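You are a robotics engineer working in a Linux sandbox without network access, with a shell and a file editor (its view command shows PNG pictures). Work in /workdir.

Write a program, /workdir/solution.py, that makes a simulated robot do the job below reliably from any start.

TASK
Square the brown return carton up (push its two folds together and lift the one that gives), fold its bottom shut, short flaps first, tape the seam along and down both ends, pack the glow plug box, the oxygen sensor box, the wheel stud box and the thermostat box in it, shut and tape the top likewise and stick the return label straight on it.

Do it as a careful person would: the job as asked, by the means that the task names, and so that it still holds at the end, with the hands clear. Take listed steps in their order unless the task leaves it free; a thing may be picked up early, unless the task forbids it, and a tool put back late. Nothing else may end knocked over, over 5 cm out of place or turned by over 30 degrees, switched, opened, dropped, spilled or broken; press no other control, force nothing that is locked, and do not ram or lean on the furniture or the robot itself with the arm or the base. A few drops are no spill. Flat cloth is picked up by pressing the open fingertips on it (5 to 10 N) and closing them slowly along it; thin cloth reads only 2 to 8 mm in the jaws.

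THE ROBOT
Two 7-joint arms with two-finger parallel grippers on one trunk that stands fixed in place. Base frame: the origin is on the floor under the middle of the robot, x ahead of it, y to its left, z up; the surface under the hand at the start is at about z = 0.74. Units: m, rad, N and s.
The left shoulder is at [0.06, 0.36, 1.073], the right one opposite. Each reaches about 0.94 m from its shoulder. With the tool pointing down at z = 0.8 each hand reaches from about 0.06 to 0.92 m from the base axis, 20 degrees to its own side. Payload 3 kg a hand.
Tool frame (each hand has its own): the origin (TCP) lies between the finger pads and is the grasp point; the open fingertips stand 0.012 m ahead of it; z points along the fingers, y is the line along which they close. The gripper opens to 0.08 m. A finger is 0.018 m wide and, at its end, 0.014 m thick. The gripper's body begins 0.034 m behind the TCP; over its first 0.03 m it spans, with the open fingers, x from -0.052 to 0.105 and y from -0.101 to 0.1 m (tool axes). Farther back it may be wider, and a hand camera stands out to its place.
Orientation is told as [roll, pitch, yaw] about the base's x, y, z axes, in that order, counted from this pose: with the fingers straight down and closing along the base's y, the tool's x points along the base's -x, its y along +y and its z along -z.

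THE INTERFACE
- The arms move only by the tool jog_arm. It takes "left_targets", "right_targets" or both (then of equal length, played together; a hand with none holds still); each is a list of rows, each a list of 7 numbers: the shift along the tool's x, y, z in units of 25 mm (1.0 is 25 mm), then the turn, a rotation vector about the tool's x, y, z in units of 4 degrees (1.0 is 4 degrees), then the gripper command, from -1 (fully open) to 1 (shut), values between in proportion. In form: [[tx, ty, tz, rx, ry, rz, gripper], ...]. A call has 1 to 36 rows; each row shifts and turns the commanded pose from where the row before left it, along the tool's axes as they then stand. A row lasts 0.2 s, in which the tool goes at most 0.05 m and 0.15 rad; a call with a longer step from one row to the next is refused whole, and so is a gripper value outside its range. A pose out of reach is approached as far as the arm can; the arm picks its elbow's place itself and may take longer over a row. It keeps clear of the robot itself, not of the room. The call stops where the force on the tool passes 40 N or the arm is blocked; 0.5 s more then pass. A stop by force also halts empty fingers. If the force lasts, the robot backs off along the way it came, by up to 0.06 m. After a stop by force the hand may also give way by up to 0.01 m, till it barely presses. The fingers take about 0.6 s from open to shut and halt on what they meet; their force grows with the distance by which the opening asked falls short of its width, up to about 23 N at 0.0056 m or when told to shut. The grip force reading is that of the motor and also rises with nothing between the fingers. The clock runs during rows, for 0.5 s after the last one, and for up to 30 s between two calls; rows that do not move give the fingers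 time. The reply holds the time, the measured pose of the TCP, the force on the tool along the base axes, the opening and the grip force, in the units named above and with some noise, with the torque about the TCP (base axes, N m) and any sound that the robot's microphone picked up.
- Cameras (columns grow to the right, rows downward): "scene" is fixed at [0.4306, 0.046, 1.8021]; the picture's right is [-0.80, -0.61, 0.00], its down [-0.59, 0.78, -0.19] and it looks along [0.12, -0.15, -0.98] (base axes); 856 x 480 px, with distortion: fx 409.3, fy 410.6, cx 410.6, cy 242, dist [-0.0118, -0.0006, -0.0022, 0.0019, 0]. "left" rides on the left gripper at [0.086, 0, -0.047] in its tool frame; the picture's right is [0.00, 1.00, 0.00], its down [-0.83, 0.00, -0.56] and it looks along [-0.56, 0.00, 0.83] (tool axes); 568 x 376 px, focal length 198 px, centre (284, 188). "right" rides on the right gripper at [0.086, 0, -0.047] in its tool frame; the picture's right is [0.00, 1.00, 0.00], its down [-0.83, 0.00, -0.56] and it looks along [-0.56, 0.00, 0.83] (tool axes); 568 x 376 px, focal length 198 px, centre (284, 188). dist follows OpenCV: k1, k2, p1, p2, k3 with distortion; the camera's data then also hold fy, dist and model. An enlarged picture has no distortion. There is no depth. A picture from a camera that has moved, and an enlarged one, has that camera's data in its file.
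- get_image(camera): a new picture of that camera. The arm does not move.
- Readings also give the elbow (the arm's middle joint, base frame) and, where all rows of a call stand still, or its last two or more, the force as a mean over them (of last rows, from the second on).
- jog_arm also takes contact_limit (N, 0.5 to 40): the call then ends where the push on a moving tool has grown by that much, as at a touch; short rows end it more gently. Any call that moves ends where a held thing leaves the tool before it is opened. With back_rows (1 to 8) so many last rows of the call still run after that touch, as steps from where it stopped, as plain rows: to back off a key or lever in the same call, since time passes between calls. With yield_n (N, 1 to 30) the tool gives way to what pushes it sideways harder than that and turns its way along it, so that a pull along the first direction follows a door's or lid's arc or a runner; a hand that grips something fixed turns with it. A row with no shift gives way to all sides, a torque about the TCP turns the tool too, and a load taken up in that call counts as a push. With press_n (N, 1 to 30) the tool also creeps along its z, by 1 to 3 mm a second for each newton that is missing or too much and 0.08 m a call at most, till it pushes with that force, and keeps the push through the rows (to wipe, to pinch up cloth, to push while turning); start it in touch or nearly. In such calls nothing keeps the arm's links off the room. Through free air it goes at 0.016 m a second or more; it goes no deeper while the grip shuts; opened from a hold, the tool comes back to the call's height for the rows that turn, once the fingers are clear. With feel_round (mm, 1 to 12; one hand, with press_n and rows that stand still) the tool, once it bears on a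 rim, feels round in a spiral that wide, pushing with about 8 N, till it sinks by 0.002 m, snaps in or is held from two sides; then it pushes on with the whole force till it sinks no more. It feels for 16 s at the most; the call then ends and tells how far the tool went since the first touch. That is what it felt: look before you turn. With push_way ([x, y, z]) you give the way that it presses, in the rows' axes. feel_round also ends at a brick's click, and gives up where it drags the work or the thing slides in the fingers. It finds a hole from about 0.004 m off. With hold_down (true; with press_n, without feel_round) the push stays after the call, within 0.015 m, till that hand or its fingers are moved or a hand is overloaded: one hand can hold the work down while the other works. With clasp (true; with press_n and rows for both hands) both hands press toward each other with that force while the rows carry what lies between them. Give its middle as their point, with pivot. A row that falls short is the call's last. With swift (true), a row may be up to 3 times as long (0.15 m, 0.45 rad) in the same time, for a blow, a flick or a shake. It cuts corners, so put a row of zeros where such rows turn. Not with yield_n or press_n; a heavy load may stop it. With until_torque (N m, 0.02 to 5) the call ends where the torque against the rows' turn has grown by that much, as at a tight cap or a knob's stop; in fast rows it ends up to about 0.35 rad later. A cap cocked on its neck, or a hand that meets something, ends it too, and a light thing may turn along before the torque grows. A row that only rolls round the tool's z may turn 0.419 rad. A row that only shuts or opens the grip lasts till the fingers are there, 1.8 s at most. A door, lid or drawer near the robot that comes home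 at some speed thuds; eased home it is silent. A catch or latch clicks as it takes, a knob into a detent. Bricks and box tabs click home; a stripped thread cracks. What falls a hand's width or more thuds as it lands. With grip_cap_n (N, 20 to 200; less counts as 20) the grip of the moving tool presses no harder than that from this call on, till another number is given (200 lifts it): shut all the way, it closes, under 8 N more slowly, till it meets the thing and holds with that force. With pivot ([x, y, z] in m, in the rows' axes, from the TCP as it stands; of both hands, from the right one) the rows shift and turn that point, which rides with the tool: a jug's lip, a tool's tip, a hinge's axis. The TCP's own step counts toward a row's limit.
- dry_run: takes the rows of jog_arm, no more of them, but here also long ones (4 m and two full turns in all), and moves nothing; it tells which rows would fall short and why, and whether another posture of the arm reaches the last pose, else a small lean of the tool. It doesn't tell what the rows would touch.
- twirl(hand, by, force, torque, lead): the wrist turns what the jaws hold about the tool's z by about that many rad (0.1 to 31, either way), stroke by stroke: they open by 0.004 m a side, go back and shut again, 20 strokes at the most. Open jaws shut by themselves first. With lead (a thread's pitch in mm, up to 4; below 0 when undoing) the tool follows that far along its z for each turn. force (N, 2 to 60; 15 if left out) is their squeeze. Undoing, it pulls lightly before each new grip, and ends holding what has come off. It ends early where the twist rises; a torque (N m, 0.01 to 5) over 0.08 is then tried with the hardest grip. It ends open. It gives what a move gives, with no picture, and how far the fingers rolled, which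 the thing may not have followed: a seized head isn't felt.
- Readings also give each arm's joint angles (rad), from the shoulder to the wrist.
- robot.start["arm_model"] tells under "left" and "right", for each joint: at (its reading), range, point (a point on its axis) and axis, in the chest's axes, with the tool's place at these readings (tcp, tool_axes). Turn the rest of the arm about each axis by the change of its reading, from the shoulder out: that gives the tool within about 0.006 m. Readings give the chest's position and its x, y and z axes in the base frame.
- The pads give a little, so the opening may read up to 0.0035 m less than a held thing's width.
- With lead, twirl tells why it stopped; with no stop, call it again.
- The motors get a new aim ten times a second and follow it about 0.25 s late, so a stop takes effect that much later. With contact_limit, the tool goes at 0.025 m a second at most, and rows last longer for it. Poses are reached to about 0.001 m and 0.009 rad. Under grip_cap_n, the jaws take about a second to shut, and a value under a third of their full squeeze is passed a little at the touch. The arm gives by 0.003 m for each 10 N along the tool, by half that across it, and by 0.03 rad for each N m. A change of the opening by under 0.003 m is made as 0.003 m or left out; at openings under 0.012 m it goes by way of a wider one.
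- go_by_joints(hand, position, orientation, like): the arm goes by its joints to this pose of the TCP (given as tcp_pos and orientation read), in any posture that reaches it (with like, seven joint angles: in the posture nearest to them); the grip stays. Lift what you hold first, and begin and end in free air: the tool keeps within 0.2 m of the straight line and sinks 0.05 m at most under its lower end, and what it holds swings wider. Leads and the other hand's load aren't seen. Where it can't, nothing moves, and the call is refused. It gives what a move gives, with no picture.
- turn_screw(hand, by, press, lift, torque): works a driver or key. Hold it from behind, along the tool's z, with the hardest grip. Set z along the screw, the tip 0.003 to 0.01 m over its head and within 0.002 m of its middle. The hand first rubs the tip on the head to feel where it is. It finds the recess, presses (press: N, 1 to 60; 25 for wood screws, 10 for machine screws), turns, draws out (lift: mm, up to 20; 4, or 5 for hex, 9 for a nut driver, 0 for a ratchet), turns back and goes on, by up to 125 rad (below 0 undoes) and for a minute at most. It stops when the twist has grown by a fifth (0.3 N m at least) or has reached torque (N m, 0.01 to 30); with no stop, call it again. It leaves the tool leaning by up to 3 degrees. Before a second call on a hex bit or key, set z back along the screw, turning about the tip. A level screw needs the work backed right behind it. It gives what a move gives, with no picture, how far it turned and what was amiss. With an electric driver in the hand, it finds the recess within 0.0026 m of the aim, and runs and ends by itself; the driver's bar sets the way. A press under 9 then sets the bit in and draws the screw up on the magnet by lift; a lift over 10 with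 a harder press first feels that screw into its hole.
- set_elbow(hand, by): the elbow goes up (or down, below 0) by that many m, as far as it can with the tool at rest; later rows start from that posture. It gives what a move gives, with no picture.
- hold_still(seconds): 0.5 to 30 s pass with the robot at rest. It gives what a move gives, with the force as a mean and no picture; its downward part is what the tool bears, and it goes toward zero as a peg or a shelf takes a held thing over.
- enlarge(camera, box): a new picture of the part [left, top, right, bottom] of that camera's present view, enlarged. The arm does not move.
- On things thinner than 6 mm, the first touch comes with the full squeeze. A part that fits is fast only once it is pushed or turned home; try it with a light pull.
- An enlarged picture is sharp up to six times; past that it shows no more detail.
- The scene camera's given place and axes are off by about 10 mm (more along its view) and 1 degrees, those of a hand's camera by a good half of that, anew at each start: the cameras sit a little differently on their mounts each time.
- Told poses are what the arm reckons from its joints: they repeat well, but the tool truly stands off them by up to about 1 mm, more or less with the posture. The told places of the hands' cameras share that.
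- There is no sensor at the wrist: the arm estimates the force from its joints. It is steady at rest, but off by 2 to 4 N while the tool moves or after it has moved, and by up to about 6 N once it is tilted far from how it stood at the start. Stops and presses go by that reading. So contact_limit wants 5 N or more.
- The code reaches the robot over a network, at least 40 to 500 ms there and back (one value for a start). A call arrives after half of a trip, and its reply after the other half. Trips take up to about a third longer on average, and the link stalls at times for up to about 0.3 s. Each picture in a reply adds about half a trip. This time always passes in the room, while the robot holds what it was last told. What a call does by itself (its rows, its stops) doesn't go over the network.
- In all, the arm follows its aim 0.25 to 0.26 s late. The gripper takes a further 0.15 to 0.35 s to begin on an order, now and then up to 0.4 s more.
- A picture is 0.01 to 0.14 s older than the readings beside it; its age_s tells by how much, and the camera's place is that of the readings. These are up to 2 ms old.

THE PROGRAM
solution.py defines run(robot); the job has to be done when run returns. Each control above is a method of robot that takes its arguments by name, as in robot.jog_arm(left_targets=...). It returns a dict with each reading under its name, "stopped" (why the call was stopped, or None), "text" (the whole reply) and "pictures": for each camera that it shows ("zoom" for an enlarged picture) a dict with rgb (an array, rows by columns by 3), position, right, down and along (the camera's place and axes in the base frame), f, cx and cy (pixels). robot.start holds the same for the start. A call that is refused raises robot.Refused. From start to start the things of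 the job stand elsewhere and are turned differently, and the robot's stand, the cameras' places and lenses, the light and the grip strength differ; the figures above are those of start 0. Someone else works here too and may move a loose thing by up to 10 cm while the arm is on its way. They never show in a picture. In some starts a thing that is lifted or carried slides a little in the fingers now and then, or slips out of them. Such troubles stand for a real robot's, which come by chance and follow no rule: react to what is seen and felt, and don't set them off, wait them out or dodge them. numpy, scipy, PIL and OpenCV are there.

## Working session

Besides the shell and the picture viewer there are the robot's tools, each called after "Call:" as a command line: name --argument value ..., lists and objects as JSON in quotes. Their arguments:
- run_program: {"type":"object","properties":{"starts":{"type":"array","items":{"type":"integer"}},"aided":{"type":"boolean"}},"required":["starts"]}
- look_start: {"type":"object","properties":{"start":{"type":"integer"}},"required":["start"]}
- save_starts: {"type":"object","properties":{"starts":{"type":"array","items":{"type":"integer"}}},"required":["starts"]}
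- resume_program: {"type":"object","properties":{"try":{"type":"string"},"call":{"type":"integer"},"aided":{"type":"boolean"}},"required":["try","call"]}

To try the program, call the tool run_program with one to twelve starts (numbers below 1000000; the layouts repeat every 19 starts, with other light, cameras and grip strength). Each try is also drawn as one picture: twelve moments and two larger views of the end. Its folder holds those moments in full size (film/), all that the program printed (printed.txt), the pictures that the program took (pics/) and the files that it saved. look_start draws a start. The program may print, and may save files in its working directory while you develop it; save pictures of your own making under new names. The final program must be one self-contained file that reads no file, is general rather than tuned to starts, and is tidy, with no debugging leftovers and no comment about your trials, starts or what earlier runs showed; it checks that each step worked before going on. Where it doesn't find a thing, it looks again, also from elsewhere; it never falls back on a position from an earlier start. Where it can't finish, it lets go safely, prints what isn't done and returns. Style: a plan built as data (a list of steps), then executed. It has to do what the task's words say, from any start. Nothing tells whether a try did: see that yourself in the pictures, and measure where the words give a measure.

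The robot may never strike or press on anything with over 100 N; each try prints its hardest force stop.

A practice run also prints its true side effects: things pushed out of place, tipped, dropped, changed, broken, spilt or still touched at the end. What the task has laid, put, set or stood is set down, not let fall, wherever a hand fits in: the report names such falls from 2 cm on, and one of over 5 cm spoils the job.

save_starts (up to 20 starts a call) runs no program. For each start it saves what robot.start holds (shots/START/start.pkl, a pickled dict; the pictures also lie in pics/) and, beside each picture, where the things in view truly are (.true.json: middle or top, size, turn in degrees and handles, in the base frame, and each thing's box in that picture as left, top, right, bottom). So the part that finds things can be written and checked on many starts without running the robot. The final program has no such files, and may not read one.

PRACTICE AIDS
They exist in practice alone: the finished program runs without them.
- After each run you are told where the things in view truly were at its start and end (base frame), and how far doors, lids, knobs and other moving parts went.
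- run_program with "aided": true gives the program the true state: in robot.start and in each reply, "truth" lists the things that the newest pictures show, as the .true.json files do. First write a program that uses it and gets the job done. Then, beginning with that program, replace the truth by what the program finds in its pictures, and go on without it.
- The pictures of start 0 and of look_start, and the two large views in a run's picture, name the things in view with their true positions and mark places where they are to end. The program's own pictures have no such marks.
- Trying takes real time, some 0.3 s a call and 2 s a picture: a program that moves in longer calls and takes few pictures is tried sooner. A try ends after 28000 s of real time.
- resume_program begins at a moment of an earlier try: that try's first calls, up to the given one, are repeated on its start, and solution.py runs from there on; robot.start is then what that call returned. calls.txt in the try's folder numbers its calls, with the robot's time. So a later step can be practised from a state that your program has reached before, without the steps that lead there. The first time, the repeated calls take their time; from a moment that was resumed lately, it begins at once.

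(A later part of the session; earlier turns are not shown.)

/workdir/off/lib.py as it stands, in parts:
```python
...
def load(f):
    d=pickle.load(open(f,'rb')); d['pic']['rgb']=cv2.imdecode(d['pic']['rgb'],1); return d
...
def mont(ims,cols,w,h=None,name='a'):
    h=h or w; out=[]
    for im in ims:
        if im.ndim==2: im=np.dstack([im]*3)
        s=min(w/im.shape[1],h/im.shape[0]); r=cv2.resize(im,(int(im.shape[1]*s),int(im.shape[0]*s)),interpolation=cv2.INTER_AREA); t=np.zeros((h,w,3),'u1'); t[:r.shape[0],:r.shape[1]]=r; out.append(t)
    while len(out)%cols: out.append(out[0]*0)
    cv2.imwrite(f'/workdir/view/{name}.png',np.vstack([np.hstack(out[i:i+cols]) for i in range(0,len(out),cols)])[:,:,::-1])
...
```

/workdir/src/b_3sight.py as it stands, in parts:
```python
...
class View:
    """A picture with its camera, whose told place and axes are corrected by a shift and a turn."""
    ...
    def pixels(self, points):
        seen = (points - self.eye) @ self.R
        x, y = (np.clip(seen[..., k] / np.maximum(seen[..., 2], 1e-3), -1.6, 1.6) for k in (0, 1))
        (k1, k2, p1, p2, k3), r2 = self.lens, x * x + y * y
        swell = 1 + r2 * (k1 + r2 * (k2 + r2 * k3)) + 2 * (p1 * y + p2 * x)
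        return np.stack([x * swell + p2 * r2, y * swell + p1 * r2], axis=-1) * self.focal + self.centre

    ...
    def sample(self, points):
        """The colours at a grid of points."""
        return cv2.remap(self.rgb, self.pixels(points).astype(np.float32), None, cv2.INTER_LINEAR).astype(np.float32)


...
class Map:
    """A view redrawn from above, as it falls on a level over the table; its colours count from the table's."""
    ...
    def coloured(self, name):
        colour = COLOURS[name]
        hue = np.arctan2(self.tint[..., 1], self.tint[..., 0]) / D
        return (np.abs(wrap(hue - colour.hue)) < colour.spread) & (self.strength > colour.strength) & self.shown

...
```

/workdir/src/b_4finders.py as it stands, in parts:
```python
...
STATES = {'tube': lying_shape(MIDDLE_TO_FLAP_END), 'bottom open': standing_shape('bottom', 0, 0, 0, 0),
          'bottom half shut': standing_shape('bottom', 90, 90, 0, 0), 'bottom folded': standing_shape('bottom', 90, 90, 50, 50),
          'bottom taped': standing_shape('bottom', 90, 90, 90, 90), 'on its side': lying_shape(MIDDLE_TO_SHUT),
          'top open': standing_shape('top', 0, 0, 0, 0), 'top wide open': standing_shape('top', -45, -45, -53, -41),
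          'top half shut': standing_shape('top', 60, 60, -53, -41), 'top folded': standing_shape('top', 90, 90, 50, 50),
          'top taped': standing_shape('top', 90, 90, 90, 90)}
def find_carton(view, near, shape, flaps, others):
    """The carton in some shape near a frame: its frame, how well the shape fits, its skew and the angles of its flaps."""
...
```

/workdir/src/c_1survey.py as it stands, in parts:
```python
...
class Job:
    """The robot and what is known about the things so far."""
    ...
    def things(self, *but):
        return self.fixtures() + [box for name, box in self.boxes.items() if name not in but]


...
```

```bash
cd /workdir/src && cat c_4things.py c_9plan.py z_dev.py; cat B R; cat ../dev/LL ../dev/M; ls ../dev ../off ../runs | tail -60
```

```text
# ---------------------------------------------------------------- taking things and setting them down


def grip(job, hand, grasp, widths, force=GENTLE):
    """Comes down on a thing from just above, grips it and lifts it a little."""
    arms = job.arms
    arms.move(**{hand: grasp}, step=0.012, contact_limit=10)
    arms.move(**{hand: grasp.opened(0.0)}, grip_cap_n=force)
    say(job, 'grip', [hand])
    if not any(-0.004 < arms.gap(hand) - width < 0.003 for width in widths):
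        raise Trouble('the fingers did not get a proper hold')
    job.taken_from[hand] = grasp
    arms.move(**{hand: grasp.opened(0.0).raised(0.03)}, step=0.01)


def set_down(job, hand, pose, height):
    arms = job.arms
    arms.travel(height, **{hand: pose.opened(0.0).raised(0.025)}, step=0.03)
    arms.move(**{hand: pose.opened(0.0)}, step=0.005, contact_limit=9, must=False)
    say(job, 'set down', [hand])
    arms.move(**{hand: arms.aim[hand].opened(pose.gap)})
    del job.taken_from[hand]
    lift_hands(job, 0.1, hand)


def hover_over_box(job, name, others, *styles):
    """Brings the left hand over a box and makes sure that it is still there; gives the grasp for it."""
    for _ in range(4):
        box = job.boxes[name]
        grasp, room = best_grasp(box, job.things(name) + others, *styles)
        if room < 0:
            raise Trouble(f'there is no room to take the {name}')
        job.arms.travel(0.25, left=grasp.raised(0.07).opened(OPEN))
        seen = find_box(look(job, 'left'), name, box.frame.o)
        check(job, name, seen, 'hover room %.0f' % (room * 1000))
        if seen and agree(seen.frame, box.frame, 90):
            job.arms.move(left=grasp.raised(0.03), step=0.02)
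            return grasp
        if seen:
            job.boxes[name] = seen
        else:
            locate_box(job, name)
    raise Trouble(f'the {name} is not where it seems to be')


def make_room(job):
    """Sets aside the boxes that are in the way of the work or too close to be taken."""
    notice_changes(job)
    sweep = whole_sweep(job)
    for _ in range(8):
        name = next_to_move(job, sweep)
        if name is None:
            return
        grasp = hover_over_box(job, name, [] if job.state == 'flat' else open_carton(job.carton), *ANY_GRASP)
        there, pose = free_spot(job, name, grasp, sweep)
        grip(job, 'left', grasp, there.size[:2])
        set_down(job, 'left', pose, there.size[2] + 0.1)
        job.boxes[name] = there
        locate_box(job, name)
    raise Trouble('the boxes are still in the way')


def pack(job, name):
    """Sets a box down in its berth. The long ones go in at the ends, with the hand rolled to clear the rim."""
    arms, berth = job.arms, BERTHS[name]
    locate_box(job, name)
    grasp = hover_over_box(job, name, open_carton(job.carton), berth[:2])
    size = job.boxes[name].size
    grip(job, 'left', grasp, size[:2])
    width = arms.gap('left')
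    down = FLOOR * (2 if berth.roll else 1) + size[2] * cos(berth.roll) + width / 2 * sin(abs(berth.roll)) + 0.0015

    def at(z, share, gap=None):
        return inside_pose(job.carton, berth.x, berth.y * share, z, berth.pitch, berth.roll * share, gap)

    arms.travel(0.26, left=at(0.26, 0), step=0.03)
    arms.move(left=[at(0.2, 0.3), at(down + 0.07, 1)], step=0.02)
    arms.move(left=at(down, 1), step=0.008, contact_limit=12, must=False)
    reached = arms.pose('left').p[2] - TABLE
    say(job, 'in %.0f' % ((reached - down) * 1000), ['left'])
    if reached > down + 0.012 and arms.gap('left') > width - 0.005:
        raise Trouble(f'something keeps the {name} from going in')
    for gap in (width + 0.008, width + 0.024) if berth.roll else (width + 0.009,):
        arms.move(left=at(reached, 1, gap))
    del job.taken_from['left']
    arms.move(left=[at(down + 0.07, 1), at(0.24, 0)], step=0.02)
    arms.move(left=inside_pose(job.carton, -0.05, 0, 0.25, 25, gap=OPEN))
    seen = find_box(look(job, 'left'), name, job.carton.at(0, berth.y), FLOOR, 0.75)
    check(job, name, seen, 'packed')
    if seen is None:
        raise Trouble(f'the {name} does not show in the carton')
    job.packed[name] = seen
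    del job.boxes[name]


# ---------------------------------------------------------------- the tape

def take_gun(job):
    arms = job.arms
    locate_gun(job)
    for _ in range(4):
        arms.travel(0.25, right=job.gun.pose([-0.01, -0.01, 0.17], upright(0, 20), OPEN))
        seen = find_gun(look(job, 'right'), job.gun.at(*HUB))
        check(job, 'tape gun', seen, 'hover')
        if seen and agree(seen, job.gun):
            grasp = job.gun.pose(HANDLE + UP * 0.029, GUN_GRASP, 0.056)
            arms.move(right=[grasp.raised(0.08), grasp.raised(0.035)])
            return grip(job, 'right', grasp, [0.023], FIRM)
        if seen:
            job.gun = seen
        else:
            locate_gun(job)
    raise Trouble('the tape gun is not where it seems to be')


def guide_gun(job, *way, step=0.008):
    """Moves the roller through spots (y, z, tilt); tells whether tape was heard coming off."""
    job.arms.move(right=[gun_pose(job.carton, *spot) for spot in way], step=step, swing=0.07)
    return 'rip' in job.arms.heard


def tape_wall(job, side, start, end, tilt):
    """Presses the roller on an end wall till the tape takes, and rolls it from one height to another."""
    def roll_to(z, depth, step):
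        return guide_gun(job, (side * (LENGTH + ROLLER_RADIUS - depth), z, tilt), step=step)

    roll_to(start, -0.012, 0.012)
    free = job.arms.force('right')
    for depth in np.arange(-0.005, 0.018, 0.0025):
        took = roll_to(start, depth, 0.004)
        if took or side * (job.arms.force('right') - free) @ job.carton.R[:, 1] > 6:
            break
    log('  wall d=%.1f F=%.1f' % (depth * 1000, side * (job.arms.force('right') - free) @ job.carton.R[:, 1]), took)
    took |= roll_to(start, depth + 0.002, 0.004)
    return [took, roll_to(end, depth + 0.003, 0.006)]


def tape_seam(job, rim, start, end):
    """Rolls along the seam in short stretches, keeping up the pressure."""
    arms = job.arms
    z = rim + ROLLER_RADIUS + 0.012
    guide_gun(job, (start, z, 10))
    free = arms.force('right')[2]
    z -= bear_down(job, TAPE_FORCE, 0.03, 'right')['right']
    took = []
    for y in np.linspace(start, end, 4)[1:]:
        z -= np.clip((TAPE_FORCE - arms.force('right')[2] + free) / 3500, -0.002, 0.002)
        took.append(guide_gun(job, (y, z, 10), step=0.006))
        log('  seam z=%.1f F=%.1f' % ((z - rim - ROLLER_RADIUS) * 1000, arms.force('right')[2] - free), took[-1], end='')
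    log()
    return took


def hold_carton(job, pose):
    job.arms.move(left=pose.raised(0.008), step=0.008)
    bear_down(job, 11, 0.025, 'left')
    say(job, 'hold', ['left'])


def tape(job, end):
    """Runs one strip up the right end wall, along the seam and down the left end wall, while the left hand holds the carton."""
    true_up(job, end)
    take_gun(job)
    arms, carton, rim = job.arms, job.carton, RIM[end]
    top, wall = rim + ROLLER_RADIUS, LENGTH + ROLLER_RADIUS
    arms.travel(0.33, right=READY['right'].opened(0.0), step=0.03)
    for angles in WAY_TO_TAPING:
        arms.take_posture('right', angles)
    arms.travel(rim + 0.13, left=seam_pose(carton, rim + 0.08))
    hold_carton(job, seam_pose(carton, rim))
    guide_gun(job, (-0.20, 0.24, -30), (-wall - 0.03, rim + 0.02, -50), step=0.02)
    took = tape_wall(job, -1, rim - 0.042, rim - 0.006, -50)
    guide_gun(job, (-wall - 0.004, rim + 0.002, -50), (-wall, top + 0.012, -25))
    took += tape_seam(job, rim, -0.116, -0.01)
    over = [seam_pose(carton, rim + z, y, 0) for y, z in ((0.50, 0.24), (0.16, 0.22), (0.02, 0.15), (0.02, 0.03))]
    arms.move(left=[seam_pose(carton, rim + 0.04), over[0]])
    took += tape_seam(job, rim, -0.01, 0.116)
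    guide_gun(job, (0.120, top + 0.01, 10), (wall, top + 0.007, 40), (wall + 0.01, rim + 0.004, 70))
    arms.move(left=over[1:])
    hold_carton(job, seam_pose(carton, rim, 0.02, 0))
    took += tape_wall(job, 1, rim - 0.008, rim - 0.043, 70)
    guide_gun(job, (wall + 0.015, rim - 0.043, 70), (wall + 0.05, rim - 0.01, 70), (wall + 0.12, rim + 0.02, 70), step=0.012)
    log('  heard', arms.heard, np.int32(took))
    arms.move(left=over[::-1])
    park(job, 'left')
    guide_gun(job, (wall + 0.06, rim + 0.07, 55), (0.08, 0.25, 10), step=0.03)
    put_gun_back(job)
    if not all(took):
        raise Trouble('the tape did not take all along')


def put_gun_back(job):
    set_down(job, 'right', job.taken_from['right'], 0.38)
    job.arms.straighten('right')


# ---------------------------------------------------------------- the label

def take_label(job):
    arms = job.arms
    locate_label(job)
    label = job.label
    arms.travel(0.25, left=label_pose(label, -0.10, 0.2, 0.024))
    arms.move(left=label_pose(label, -0.07, 0.082, 0.024), step=0.02)
    arms.move(left=label_pose(label, -0.040, 0.075, 0.024), step=0.008)
    arms.move(left=[label_pose(label, -0.040, z, gap) for z, gap in ((0.076, 0.012), (0.078, 0.0), (0.080, 0.0), (0.082, 0.0), (0.082, 0.0))])
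    say(job, 'label', ['left'])
    arms.move(left=[label_pose(label, x, z, 0.0) for x, z in ((-0.05, 0.095), (-0.06, 0.13))], step=0.005)
    arms.move(left=label_pose(label, -0.06, 0.22, 0.0), step=0.012)


def stick_label(job):
    take_label(job)
    snap(job, 'l1', job.label.at(-0.03, 0, 0.15), 0.3, show=('label',))


# ---------------------------------------------------------------- the plan

Step = namedtuple('Step', 'name action arguments result')
PLAN = [
    Step('check the cameras', calibrate, (), None),
    Step('find the things', survey, (), None),
    Step('choose where to work', lay_out_work, (), None),
    Step('square the carton up', square_up, (), 'tube'),
    Step('stand it bottom up', stand_up, (MIDDLE_TO_FLAP_END,), 'bottom open'),
    Step('fold the short bottom flaps', fold_short_flaps, ('bottom', -25, 150, 10), 'bottom half shut'),
    Step('fold the long bottom flaps', fold_long_bottom_flaps, (), 'bottom folded'),
    Step('tape the bottom', tape, ('bottom',), 'bottom taped'),
    Step('lay the carton on its side', lay_down, (), 'on its side'),
    Step('stand it on its bottom', stand_up, (MIDDLE_TO_SHUT,), 'top open'),
    Step('open the top wide', splay_flaps, (), 'top wide open'),
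    *(Step('pack the ' + name, pack, (name,), 'top wide open') for name in BOXES),
    Step('fold the short top flaps', fold_short_flaps, ('top', -58, 108, 1), 'top half shut'),
    Step('fold the long top flaps', fold_long_top_flaps, (), 'top folded'),
    Step('tape the top', tape, ('top',), 'top taped'),
    Step('stick the label on', stick_label, (), 'top taped'),
]


def carry_out(job, step):
    if step.result:
        make_room(job)
    step.action(job, *step.arguments)
    if step.result:
        see_carton(job, step.result)




# ---------------------------------------------------------------- DEV
import pickle, traceback
ARM_MODEL = {'left': {'axis': [[0.0, 0.0, -1.0], [0.2298, 0.9732, 0.0], [0.0344, -0.0081, -0.9994], [0.309, 0.9511, 0.0029], [-0.8424, 0.2722, 0.4651], [0.3071, 0.9517, -0.0007], [0.0015, 0.0003, 1.0]], 'point': [[0.06, 0.36, 0.0], [0.06, 0.36, 0.0], [0.0491, 0.3626, 0.3158], [0.1275, 0.3371, 0.3187], [0.4874, 0.2205, 0.2132], [0.4874, 0.2205, 0.2132], [0.571, 0.1934, 0.106]], 'at': [0.23178, -0.03543, 0.08238, 2.08986, 0.00419, 1.08839, 0.31398], 'tcp': [0.5709, 0.1934, 0.006], 'tool_axes': [[-1.0, -0.0018, 0.0015], [-0.0018, 1.0, -0.0003], [-0.0015, -0.0003, -1.0]]}, 'right': {'axis': [[0.0, 0.0, 1.0], [-0.0637, 0.998, 0.0], [-0.1539, -0.0098, 0.988], [-0.1337, 0.991, -0.011], [0.8572, 0.1101, -0.5032], [-0.1268, 0.9919, 0.001], [-0.0025, 0.0007, -1.0]], 'point': [[0.06, -0.36, 0.0], [0.06, -0.36, 0.0], [0.0114, -0.3631, 0.3122], [0.0921, -0.3521, 0.3249], [0.4623, -0.3035, 0.203], [0.4623, -0.3035, 0.203], [0.5493, -0.2922, 0.0958]], 'at': [0.0637, -0.15481, 0.07121, 2.25252, 0.01379, 1.04598, 0.12689], 'tcp': [0.5491, -0.2922, -0.0042], 'tool_axes': [[-1.0, -0.0002, 0.0025], [-0.0002, 1.0, 0.0007], [-0.0025, 0.0007, -1.0]]}}
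KEEP = True
def log(*a, **k):
    with open('log.txt', 'a') as f: print(*a, file=f, **k)
class Spy:
    """Counts calls, logs moves."""
    def __init__(s, robot): s._r = robot; s.n = 0; s.Refused = robot.Refused; s.start = dict(robot.start); s.start.setdefault('arm_model', ARM_MODEL); s.truth = {}; s.k = 0; s.read = {}; s.tag = ''; s.note(robot.start)
    def note(s, o):
        for t in o.get('truth') or []: s.truth[t['name'].replace('brown return ', '')] = t
    def __getattr__(s, name):
        def call(**kw):
            try: o = getattr(s._r, name)(**kw)
            except s.Refused as e: log('   REFUSED', name, str(e)[:200]); raise
            s.n += 1; s.note(o); s.last = o
            if 'left_tcp_pos' in o: s.read = o
            if name in ('get_image', 'enlarge') and KEEP:
                d = {k: v for k, v in {**s.read, **o}.items() if k != 'pictures'}; (p,) = o['pictures'].values(); d['pic'] = dict(p, rgb=cv2.imencode('.png', p['rgb'])[1]); d['kw'] = kw; d['all'] = dict(s.truth); d['tag'] = s.tag
                pickle.dump(d, open(f'p{s.n:04d}.pkl', 'wb'))
            extra = [l for l in o['text'].split('\n') if l and not l.startswith(('t:', 'left_', 'right_', 'chest', 'stops so', 'left joints allow', 'right joints allow', 'every row', 'heard: rip'))]
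            if extra and name not in ('get_image', 'enlarge', 'set_elbow'): log(f'#{s.n}   !{name}', ' | '.join(x.split('; the commanded')[0].replace('the force on the tool', 'F').replace('(the readings are from after the stop)', '') for x in extra)[:200])
            return o
        return call
def say(job, tag, hands=('left', 'right')):
    A = job.arms; s = f'#{job.robot.n} t={A.now["t"]:.0f} {tag}'
    for h in hands:
        e = (A.pose(h).p-A.aim[h].p)*1000
        s += f' | {h[0]} e={np.round(e).astype(int).tolist()} F={np.round(A.force(h)).astype(int).tolist()} g={A.gap(h)*1000:.1f}' + (f'/{A.now[h+"_gripper_force"]:.0f}' if 0.001 < A.gap(h) < 0.07 else '')
    log(s.replace(', ', ','), '@@', *[np.round(A.now[h+'_joint angles'], 1).tolist() for h in hands])
def snap(job, name=None, at=None, size=0.5, cam='scene', show=('carton',)):
    R = job.robot
    o = R.get_image(camera=cam); p = o['pictures'][cam]; T = o.get('truth') or []
    if at is not None and name:
        d = at-p['position']; z = d@p['along']; u, v = p['cx']+p['f']*(d@p['right'])/z, p['cy']+p['f']*(d@p['down'])/z; half = p['f']*size/2/z; H, W = p['rgb'].shape[:2]
        p = R.enlarge(camera=cam, box=[int(x) for x in (max(0, u-half*W/H), max(0, v-half), min(W, u+half*W/H), min(H, v+half))])['pictures']['zoom']
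    if name: cv2.imwrite(name+'.png', p['rgb'][:, :, ::-1] if cam == 'scene' else p['rgb'][::-1, ::-1, ::-1])
    s = []
    for t in T:
        n = t['name']
        if not any(w in n for w in show) or ('inside' in n and 'inside' not in show): continue
        if 'now' in t:
            if abs(t['now']) > 2.5 and not n.endswith(('back wall', 'right wall')): s.append(''.join(w[0] for w in n.split()[3:])+'=%.0f' % t['now'])
        else:
            c = np.array(t.get('centre') or t['top']); c = job.carton.local(c) if getattr(job, 'carton', None) else c
            if c[1] < 0.2 or 'box' not in n or 'all' in show: s.append(f"{n.replace('brown return ', '').replace('carton in', 'in').split()[0]}={np.round(c*1000).astype(int).tolist()}/{t['yaw']:.0f}/{t.get('tilt', '')}")
    log(f'#{R.n}   S', name or '', ' '.join(sorted(s)).replace(', ', ','))
def mark(job): log('RESUME', job.robot.n, 't=%.1f' % job.arms.now['t']); pickle.dump({k: plain(v) for k, v in vars(job).items() if k not in ('robot', 'arms', 'overview')}, open(f'job{job.robot.n}.pkl', 'wb'))
def plain(v):
    if isinstance(v, Frame): return f'Frame({v.o[:2].tolist()}, {float(v.yaw)})'
    if isinstance(v, Block): return f'Block({plain(v.frame)}, {v.size.tolist()}, {v.lean})'
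    if isinstance(v, Pose): return f'Pose({v.p.tolist()}, np.array({v.R.tolist()}), {v.gap})'
    if isinstance(v, np.ndarray): return f'np.array({v.tolist()})'
    if isinstance(v, dict): return '{' + ', '.join(f'{k!r}: {plain(x)}' for k, x in v.items()) + '}'
    return repr(v)
def check(job, name, found, note):
    t = job.robot.truth.get({'tape gun': 'red tape gun', 'flat carton': 'carton'}.get(name, name)); f = getattr(found, 'frame', found)
    s = f'#{job.robot.n}   see {name} {note or ""}'
    if f is None: return log(s, 'NONE')
    if note == 'packed': s += f' at {np.round(job.carton.local(f.o)[:2]*1000)} {wrap(f.yaw-job.carton.yaw, 180):.0f}'
    if name in BOXES and tuple(found.size) != BOXES[name]: s += ' FACE'
    if t:
        e = (f.o[:2]-t['centre'][:2])*1000; dy = wrap(f.yaw-t['yaw'], 90)
        if note == 'packed': s += f" z={(t['centre'][2]-TABLE)*1000:.0f} tilt={t.get('tilt', '')}"
        if np.abs(e).max() > 3 or abs(dy) > 3 or note == 'packed' or 'FACE' in s: log(s, 'err', np.round(e), round(dy))
    elif note == 'packed' or 'FACE' in s: log(s)
def check_carton(job, state, carton, share, skew, angles):
    T = job.robot.truth; s = f'#{job.robot.n}   {state}: {np.round(job.station.local(carton.o)[:2]*1000)} {carton.yaw-job.station.yaw:.0f} fit {share:.3f} skew {skew*1000:.0f} {np.round(angles)}'
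    t = T.get('carton inside')
    if t:
        s += f" err {np.round((carton.o[:2]-(t.get('centre') or t['top'])[:2])*1000)} {wrap(carton.yaw-t['yaw'], 90):.1f} | "
        s += ' '.join(''.join(w[0] for w in n.split()[1:])+'=%.0f' % t['now'] for n, t in sorted(T.items()) if 'now' in t and abs(t['now']) > 2.5 and not n.endswith(('back wall', 'right wall')) and not ('top' in state and 'bottom' in n))
    log(s)
STATE = None
def run(robot):
    job = Job(Spy(robot))
    if STATE:
        for k, v in STATE.items(): setattr(job, k, eval(v))
        job.overview = look(job, 'scene')
    try: script(job)
    except Exception: log(traceback.format_exc()[-500:]); snap(job, 'fail', (job.carton or Frame((0.6, -0.1), 0)).at(0, 0, 0.1), 0.7, show=('carton', 'box', 'gun'))
    log('END', job.robot.n, 't=%.0f' % job.arms.now['t'])
def steps(job, first=0, last=99):
    for k, step in list(enumerate(PLAN))[first:last]:
        log('==', k, step.name, end=' '); mark(job); job.robot.tag = step.name; carry_out(job, step)
#!/bin/bash
# build: B [dev script ...]
cd /workdir/src; cat a_core.py b_*.py c_*.py z_dev.py "$@" > ../solution.py; python3 -c "import ast;ast.parse(open('/workdir/solution.py').read())"
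#!/usr/bin/env python3
# R run call 'script body' : build a resume program
import sys,pickle,os,glob
run,call,body=sys.argv[1:4]
st=pickle.load(open(f'/workdir/runs/{run}/job{call}.pkl','rb'))
open('/workdir/src/tr.py','w').write(f'STATE = {st!r}\ndef script(job):\n    A = arms = job.arms\n'+''.join('    '+l+'\n' for l in body.split('\n')))
os.system('/workdir/src/B tr.py')
#!/bin/bash
# logs of the newest batch: LL [tail lines] [start]
n=$(ls runs | tail -1 | cut -c1-3); 
for d in /workdir/runs/${n}_start${2:-*}; do echo "##### $(basename $d)"; sed 's/ @@.*//; s/RESUME/@/' $d/log.txt | grep -vE "^ +(File|\^|~)|^    [a-z]" | tail -${1:-200} | cut -c1-220; done
#!/bin/bash
# montage of the newest run: M cols width names...
rm -f /workdir/view/a.png; d=$(ls -d /workdir/runs/*/ | tail -1); c=$1; w=$2; shift 2; cd $d
fs=""; for n in "$@"; do fs="$fs $n.png"; done
/workdir/dev/mont.py /workdir/view/a.png $c $w $fs
027_start12
028_start0
029_start12
030_start9
031_start9
032_start9
033_start8
034_start12
035_start12
036_start12
037_start12
038_start12
039_start12
040_start12
041_start12
042_start12
043_start12
044_start12
045_start12
046_start12
047_start12
048_start12
049_start12
050_start12
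051_start12
052_start12
053_start12
054_start12
055_start12
056_start12
057_start12
058_start12
059_start12
060_start12
061_start12
062_start12
063_start12
064_start12
065_start12
066_start12
067_start31
068_start22
069_start38
069_start39
069_start40
069_start41
069_start42
069_start43
069_start44
069_start45
069_start46
069_start47
070_start46
071_start38
071_start39
071_start40
071_start47
072_start38
073_start38
073_start40
```

```bash
cd /workdir && dev/LL 45 40; ls runs/073_start40 | tr '\n' ' '
```

```text
##### 073_start40
#252 t=421 clasp | l e=[-1,6,-2] F=[-6,11,4] g=30.0/0 | r e=[1,-7,1] F=[6,-8,3] g=30.4/1
#254 t=428 down | l e=[0,4,1] F=[-4,9,8] g=30.9/3 | r e=[1,-8,0] F=[5,-9,2] g=30.4/1
#261   on its side: [31. -2.] 1 fit 0.975 skew 8 [] err [19.  5.] -2.3 | bbf=90 fbf=90 lbf=90 lw=88 rbf=90
== 9 stand it on its bottom @ 261 t=438.9
#267 t=450 pinch | l e=[0,1,-2] F=[-1,-3,1] g=3.4/38
#269 t=458 down | l e=[1,1,4] F=[-2,2,8] g=3.4/39
#276   top open: [ 2. -3.] -2 fit 0.982 skew 3 [1. 4. 2. 3.] err [ 4. -7.] 0.2 | lw=88
== 10 open the top wide @ 276 t=470.1
#281 t=480 splay | l e=[1,2,1] F=[-1,0,4] g=35.5/0 | r e=[0,-1,2] F=[2,0,2] g=36.7/1
#288 t=494 splay | l e=[1,1,1] F=[1,-1,7] g=36.7/0 | r e=[0,-1,1] F=[-3,2,6] g=35.9/0
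#294   top wide open: [-6. 35.] -2 fit 0.977 skew 3 [-43. -38. -52. -42.] err [ 0. -3.] -0.1 | btf=-55 ftf=-43 ltf=-44 lw=88 rtf=-46
== 11 pack the glow plug box @ 294 t=506.2
#303 t=518 grip | l e=[1,2,-1] F=[0,0,-1] g=41.4/18
#308 t=532 in -1 | l e=[0,1,-1] F=[0,0,-2] g=41.4/18
#313   see glow plug box packed at [ 9. 76.] -2 z=21 tilt=0 err [-1.  3.] 1
#316   top wide open: [-6. 35.] -2 fit 0.977 skew 3 [-43. -38. -52. -42.] err [ 0. -3.] -0.2 | btf=-55 ftf=-43 ltf=-44 lw=88 rtf=-46
== 12 pack the oxygen sensor box @ 316 t=544.9
#325 t=556 grip | l e=[1,1,0] F=[-1,1,0] g=48.9/18
#330 t=570 in -3 | l e=[0,1,-3] F=[0,-1,-2] g=48.9/19
#335   see oxygen sensor box packed at [ -6. -65.] -0 z=30 tilt=0 err [-1.  4.] 0
#338   top wide open: [-6. 35.] -2 fit 0.977 skew 3 [-42. -39. -53. -41.] err [ 0. -2.] -0.2 | btf=-55 ftf=-43 ltf=-44 lw=88 rtf=-46
== 13 pack the wheel stud box @ 338 t=582.8
#347 t=593 grip | l e=[0,2,0] F=[0,0,0] g=49.3/18
#352 t=606 in -3 | l e=[1,2,-3] F=[-1,-1,-2] g=49.3/18
#356   see wheel stud box packed at [-22.   7.] -89 z=24 tilt=0 err [1. 2.] 2
#359   top wide open: [-6. 36.] -2 fit 0.977 skew 3 [-42. -39. -53. -41.] err [ 0. -2.] -0.1 | btf=-55 ftf=-43 ltf=-44 lw=88 rtf=-46
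== 14 pack the thermostat box @ 359 t=618.7
#368 t=629 grip | l e=[0,2,-1] F=[0,1,0] g=54.8/18
#373 t=642 in -3 | l e=[0,2,-3] F=[-2,0,-2] g=54.8/19
#377   see thermostat box packed at [45.  7.] -0 z=29 tilt=0 err [-1.  1.] 0
#380   top wide open: [-7. 35.] -2 fit 0.975 skew 3 [-43. -39. -51. -43.] err [-1. -3.] -0.2 | btf=-55 ftf=-43 ltf=-44 lw=88 rtf=-46
== 15 fold the short top flaps @ 380 t=654.2
#385 t=666 short | l e=[0,-1,0] F=[1,-4,4] g=80.0 | r e=[0,1,2] F=[0,6,6] g=80.0
#391   top half shut: [-5. 35.] -2 fit 0.972 skew 1 [ 62.  63. -53. -41.] err [ 1. -3.] -0.2 | btf=-55 ftf=-43 ltf=57 lw=88 rtf=56
== 16 fold the long top flaps @ 391 t=675.2
#402   top half shut: [-4.  3.] -2 fit 0.972 skew 1 [ 63.  65. -53. -40.] err [ 2. -3.] -0.3 | btf=-55 ftf=-43 ltf=57 lw=88 rtf=56
#408 t=709 far80 | l e=[1,2,1] F=[-1,0,9] g=0.0 | r e=[0,-1,3] F=[0,3,11] g=80.0
#414 t=724 near | l e=[-6,0,-4] F=[-12,-1,2] g=80.0 | r e=[5,-4,9] F=[11,1,18] g=79.6
#420   top folded: [-10.  -1.] -22 fit 0.794 skew 29 [98. 92. 30. 52.] err [-28.  -6.] -17.9 | btf=-60 ftf=51 ltf=89 lw=88 rtf=86
#423   top folded: [-26.  -1.] 18 fit 0.710 skew -30 [ 35. 134.  37.  70.] err [-44.  -8.] 22.1 | btf=-60 ftf=51 ltf=89 lw=88 rtf=86
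 steps
<run_path>.Trouble: the carton does not have the shape that it should

#425   S fail btf=-60 carton=[109,-4,52]/-86/90 fbf=90 ftf=51 glow=[34,69,21]/-179/0 lbf=90 ltf=89 lw=88 oxygen=[15,-73,30]/3/0 rtf=86 thermostat=[69,0,28]/94/0 wheel=[0,2,24]/-87/0
END 425 t=744
calls.txt fail.png film film.png job1.pkl job108.pkl job124.pkl job150.pkl job24.pkl job245.pkl job261.pkl job276.pkl job294.pkl job316.pkl job338.pkl job359.pkl job380.pkl job391.pkl job40.pkl job89.pkl log.txt p0002.pkl p0003.pkl p0004.pkl p0007.pkl p0008.pkl p0011.pkl p0012.pkl p0015.pkl p0016.pkl p0019.pkl p0020.pkl p0023.pkl p0024.pkl p0025.pkl p0026.pkl p0027.pkl p0028.pkl p0029.pkl p0030.pkl p0031.pkl p0032.pkl p0033.pkl p0034.pkl p0035.pkl p0036.pkl p0037.pkl p0038.pkl p0039.pkl p0040.pkl p0041.pkl p0044.pkl p0056.pkl p0057.pkl p0069.pkl p0070.pkl p0089.pkl p0090.pkl p0105.pkl p0108.pkl p0111.pkl p0121.pkl p0124.pkl p0127.pkl p0137.pkl p0140.pkl p0150.pkl p0151.pkl p0161.pkl p0162.pkl p0163.pkl p0166.pkl p0245.pkl p0246.pkl p0261.pkl p0262.pkl p0276.pkl p0277.pkl p0294.pkl p0295.pkl p0296.pkl p0297.pkl p0300.pkl p0313.pkl p0316.pkl p0317.pkl p0318.pkl p0319.pkl p0322.pkl p0335.pkl p0338.pkl p0339.pkl p0340.pkl p0341.pkl p0344.pkl p0356.pkl p0359.pkl p0360.pkl p0361.pkl p0362.pkl p0365.pkl p0377.pkl p0380.pkl p0381.pkl p0391.pkl p0392.pkl p0402.pkl p0420.pkl p0423.pkl p0424.pkl p0425.pkl pics printed.txt solution.py 
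```

View /workdir/runs/073_start40/fail.png

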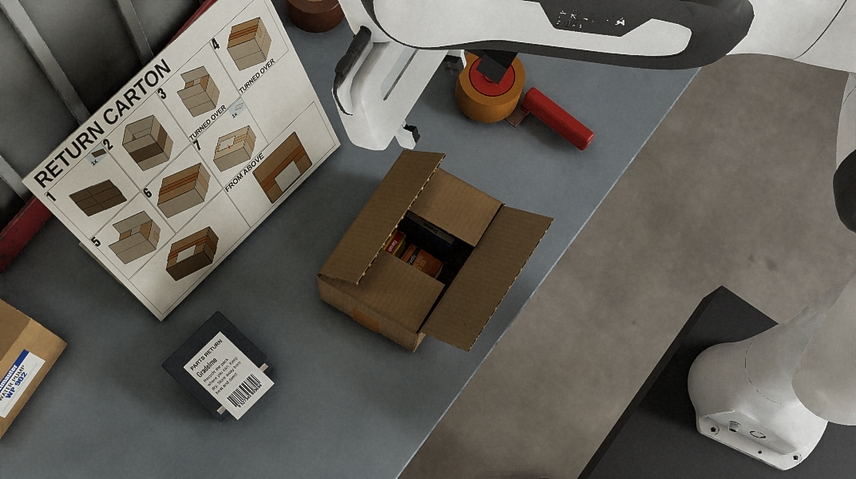

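```bash
cd /workdir && dev/LL 200 40 | head -52 | cut -c1-190; cat off/lib.py
```

```text
##### 073_start40
== 0 check the cameras @ 1 t=1.1
scene misses [0.1 0.3 0.3 0.3 0.1 0.2]
left misses [0.2 0.6 0.4 0.9 0.2 0.1]
right misses [0.3 0.7 0.3 0.5 0.3 0.1]
== 1 find the things @ 24 t=20.3
== 2 choose where to work @ 40 t=20.3
station [ 0.575 -0.212] goal [0.01 0.08] -2 lying [ 0.03 -0.  ] 8
== 3 square the carton up @ 40 t=20.3
#47 t=36 grip | l e=[0,1,0] F=[0,0,0] g=41.4/18
#51 t=43 set down | l e=[0,1,0] F=[1,-1,-2] g=41.4/19
#64 t=60 press [0.01  0.008] | l e=[0,0,4] F=[-4,2,11] g=0.0 | r e=[0,0,4] F=[-2,0,11] g=0.0
#81 t=95 hook0.005 | l e=[0,1,0] F=[0,2,-1] g=0.0 | r e=[1,-2,5] F=[-2,-4,10] g=0.0
#83 t=100 over | r e=[0,0,1] F=[1,-1,2] g=0.0
#89   tube: [ -9. -27.] -10 fit 0.978 skew 3 [] err [45. -2.] 0.3 | lw=89
== 4 stand it bottom up @ 89 t=116.2
#95 t=128 pinch | l e=[0,0,-1] F=[-1,0,0] g=3.4/38
#98 t=138 down | l e=[0,0,2] F=[0,1,3] g=3.4/38
#105   bottom open: [14. -4.] 4 fit 0.691 skew -7 [-3.  4. 13.  3.] err [  7. -10.] 0.4 | lw=85
#108   bottom open: [11.  3.] 4 fit 0.976 skew -7 [4. 1. 0. 2.] err [ 3. -4.] 0.4 | lw=85
== 5 fold the short bottom flaps @ 108 t=154.4
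#115 t=169 short | l e=[1,-1,3] F=[0,-5,2] g=80.0 | r e=[1,0,1] F=[-1,5,7] g=80.0
#121   bottom half shut: [14.  5.] 4 fit 0.794 skew -4 [97. 97. -1.  3.] err [4. 3.] -0.2 | lbf=88 lw=89 rbf=91
#124   bottom half shut: [9. 4.] 4 fit 0.954 skew -1 [95. 93.  2. -0.] err [-1.  1.] -0.1 | lbf=88 lw=89 rbf=91
== 6 fold the long bottom flaps @ 124 t=191.7
#137   bottom half shut: [15.  2.] 4 fit 0.794 skew -6 [96. 98. -1.  4.] err [ 5. -1.] -0.4 | lbf=88 lw=88 rbf=91
#140   bottom half shut: [11. -1.] 4 fit 0.953 skew 0 [93. 91.  1.  0.] err [ 1. -4.] -0.4 | lbf=88 lw=88 rbf=91
#144 t=227 long | l e=[1,-1,4] F=[0,-2,9] g=80.0 | r e=[1,-2,3] F=[2,1,10] g=80.0
#150   bottom folded: [10. -3.] 5 fit 0.961 skew -5 [95. 94. 55. 51.] err [ 1. -5.] 0.8 | bbf=50 fbf=50 lbf=90 lw=88 rbf=91
== 7 tape the bottom @ 150 t=243.8
#161   bottom folded: [10. -3.] 4 fit 0.961 skew -4 [94. 92. 54. 51.] err [ 2. -6.] 1.6 | bbf=49 fbf=49 lbf=90 lw=88 rbf=91
#169 t=271 grip | r e=[-1,-1,-1] F=[0,-1,-1] g=22.1/38
   REFUSED go_by_joints it found no way there; nothing moved
#188 t=306 hold | l e=[1,0,10] F=[-1,2,19] g=79.0
  wall d=5.0 F=3.0 True
  seam z=1.2 F=7.0 True  seam z=0.7 F=10.5 True  seam z=1.1 F=10.7 True
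  seam z=1.9 F=12.4 True  seam z=2.9 F=4.9 True  seam z=1.7 F=10.8 True
#223 t=365 hold | l e=[1,1,3] F=[-3,3,10] g=80.0
  wall d=0.0 F=4.2 True
#230   !jog_arm heard: snap
  heard  snap [1 1 1 1 1 1 1 1 1 1]
#238 t=400 set down | r e=[0,-1,1] F=[1,0,-4] g=22.1/38
#245   bottom taped: [10. -3.] 4 fit 0.950 skew -8 [94. 93. 97. 96.] err [ 1. -3.] 2.1 | bbf=90 fbf=90 lbf=90 lw=88 rbf=91
== 8 lay the carton on its side @ 245 t=409.1
#252 t=421 clasp | l e=[-1,6,-2] F=[-6,11,4] g=30.0/0 | r e=[1,-7,1] F=[6,-8,3] g=30.4/1
#254 t=428 down | l e=[0,4,1] F=[-4,9,8] g=30.9/3 | r e=[1,-8,0] F=[5,-9,2] g=30.4/1
#261   on its side: [31. -2.] 1 fit 0.975 skew 8 [] err [19.  5.] -2.3 | bbf=90 fbf=90 lbf=90 lw=88 rbf=90
== 9 stand it on its bottom @ 261 t=438.9
#267 t=450 pinch | l e=[0,1,-2] F=[-1,-3,1] g=3.4/38
#269 t=458 down | l e=[1,1,4] F=[-2,2,8] g=3.4/39
#276   top open: [ 2. -3.] -2 fit 0.982 skew 3 [1. 4. 2. 3.] err [ 4. -7.] 0.2 | lw=88
== 10 open the top wide @ 276 t=470.1
import sys, glob, numpy as np
src=''.join(open(f).read()+'\n' for f in ['/workdir/src/a_core.py']+sorted(glob.glob('/workdir/src/b_*.py'))+sorted(glob.glob('/workdir/src/c_*.py')))
log=say=check=check_carton=mark=snap=lambda *a,**k: None
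exec(compile(src,'src','exec'))
sys.path.insert(0,'/workdir/dev')
import aik
np.set_printoptions(precision=2,suppress=True,linewidth=200)
def options(hand,pose,n=36):
    Q,m=aik.solve(hand,pose.p,pose.R,n); k=(Q[:,1]>=0)&(Q[:,9]>0.95); return np.c_[Q[k][:,:10],m[k]]
def best(hand,poses):
    return aik.best_path(hand,[(p.p,p.R) for p in poses])
MIR=np.diag([1.,-1,1])
def asright(hand,pose): return (pose.p,pose.R) if hand=='right' else (MIR@pose.p,MIR@pose.R@MIR)
def options(hand,pose,n=36):
    Q,m=aik.solve('right',*asright(hand,pose),n); k=(Q[:,1]>=0)&(Q[:,9]>0.95); return np.c_[Q[k][:,:10],m[k]]
def best(hand,poses): return aik.best_path('right',[asright(hand,p) for p in poses])
def top(hand,pose):
    o=options(hand,pose,120)
    if not len(o): return None
    return o[np.argmax(np.minimum(o[:,-1],0.5)*0.3+o[:,9])]
import pickle
_M=pickle.load(open('/workdir/shots/0/start.pkl','rb'))['arm_model']
def fk(hand,q,pts=False):
    m=_M[hand]; R=np.eye(3); t=np.zeros(3); P=[]
    for a,p,at,qq in zip(m['axis'],m['point'],m['at'],q):
        a=R@a; p=R@p+t; P.append(p+[0,0,1.073]); Q=turn(a/np.linalg.norm(a)*(qq-at)); R=Q@R; t=Q@(t-p)+p
    po=Pose(R@m['tcp']+t+[0,0,1.073],R@Rotation.from_matrix(np.array(m['tool_axes']).T).as_matrix())
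    return (po,np.array(P)) if pts else po
def load(f):
    d=pickle.load(open(f,'rb')); d['pic']['rgb']=cv2.imdecode(d['pic']['rgb'],1); return d
def pics(run): return [load(f) for f in sorted(glob.glob(f'/workdir/runs/{run}*/p0*.pkl'))]
def mont(ims,cols,w,h=None,name='a'):
    h=h or w; out=[]
    for im in ims:
        if im.ndim==2: im=np.dstack([im]*3)
        s=min(w/im.shape[1],h/im.shape[0]); r=cv2.resize(im,(int(im.shape[1]*s),int(im.shape[0]*s)),interpolation=cv2.INTER_AREA); t=np.zeros((h,w,3),'u1'); t[:r.shape[0],:r.shape[1]]=r; out.append(t)
    while len(out)%cols: out.append(out[0]*0)
    cv2.imwrite(f'/workdir/view/{name}.png',np.vstack([np.hstack(out[i:i+cols]) for i in range(0,len(out),cols)])[:,:,::-1])
def tcp(d,hand): return Pose(d[hand+'_tcp_pos'],Rotation.from_euler('xyz',d[hand+'_orientation']).as_matrix()@DOWN)
def views(run):
    C=pickle.load(open(glob.glob(f'/workdir/runs/{run}*/cal.pkl')[0],'rb')); P=pics(run)
    for d in P: d['view']=View(d['pic'],C[d['kw']['camera']])
    return P
```

```bash
cd /workdir && cat >> off/lib.py <<'EOF'
class J: pass
def jobat(run,n):
    fs=sorted((int(f.split('job')[-1][:-4]),f) for f in glob.glob(f'/workdir/runs/{run}/job*.pkl')); f=[f for k,f in fs if k<=n][-1]
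    j=Job.__new__(Job)
    for k,v in pickle.load(open(f,'rb')).items(): setattr(j,k,eval(v))
    return j
def viewat(run,n):
    d=load(f'/workdir/runs/{run}/p{n:04d}.pkl'); j=jobat(run,n); return View(d['pic'],j.corrections[d['kw']['camera']]),j,d
def outline(view,parts,col=(0,255,0),im=None):
    im=view.rgb.copy() if im is None else im
    for p in parts: cv2.polylines(im,[cv2.convexHull(np.int32(view.pixels(p)*16))],True,col,1,cv2.LINE_AA,4)
    return im
EOF
cat > off/q1.py <<'EOF'
from lib import *
ims=[]
for n in (105,121):
    v,j,d=viewat('073_start40',n)
    ch=Map(v,j.station.o,0.15,0.36,0.0015)
    c,s,sk,a=find_carton(v,j.station,*STATES['bottom open' if n==105 else 'bottom half shut'],j.things())
    ims+=[np.uint8(v.sample(ch.points)),np.uint8(ch.coloured('board')*255)]
v,j,d=viewat('073_start38',377)
ch=Map(v,j.carton.o,0.044,0.11,0.0006)
ims+=[np.uint8(v.sample(ch.points)),np.uint8(ch.coloured('wheel stud box')*255)]
mont(ims,2,420)
EOF
cd off && python3 q1.py
```

```text
(no output)
```

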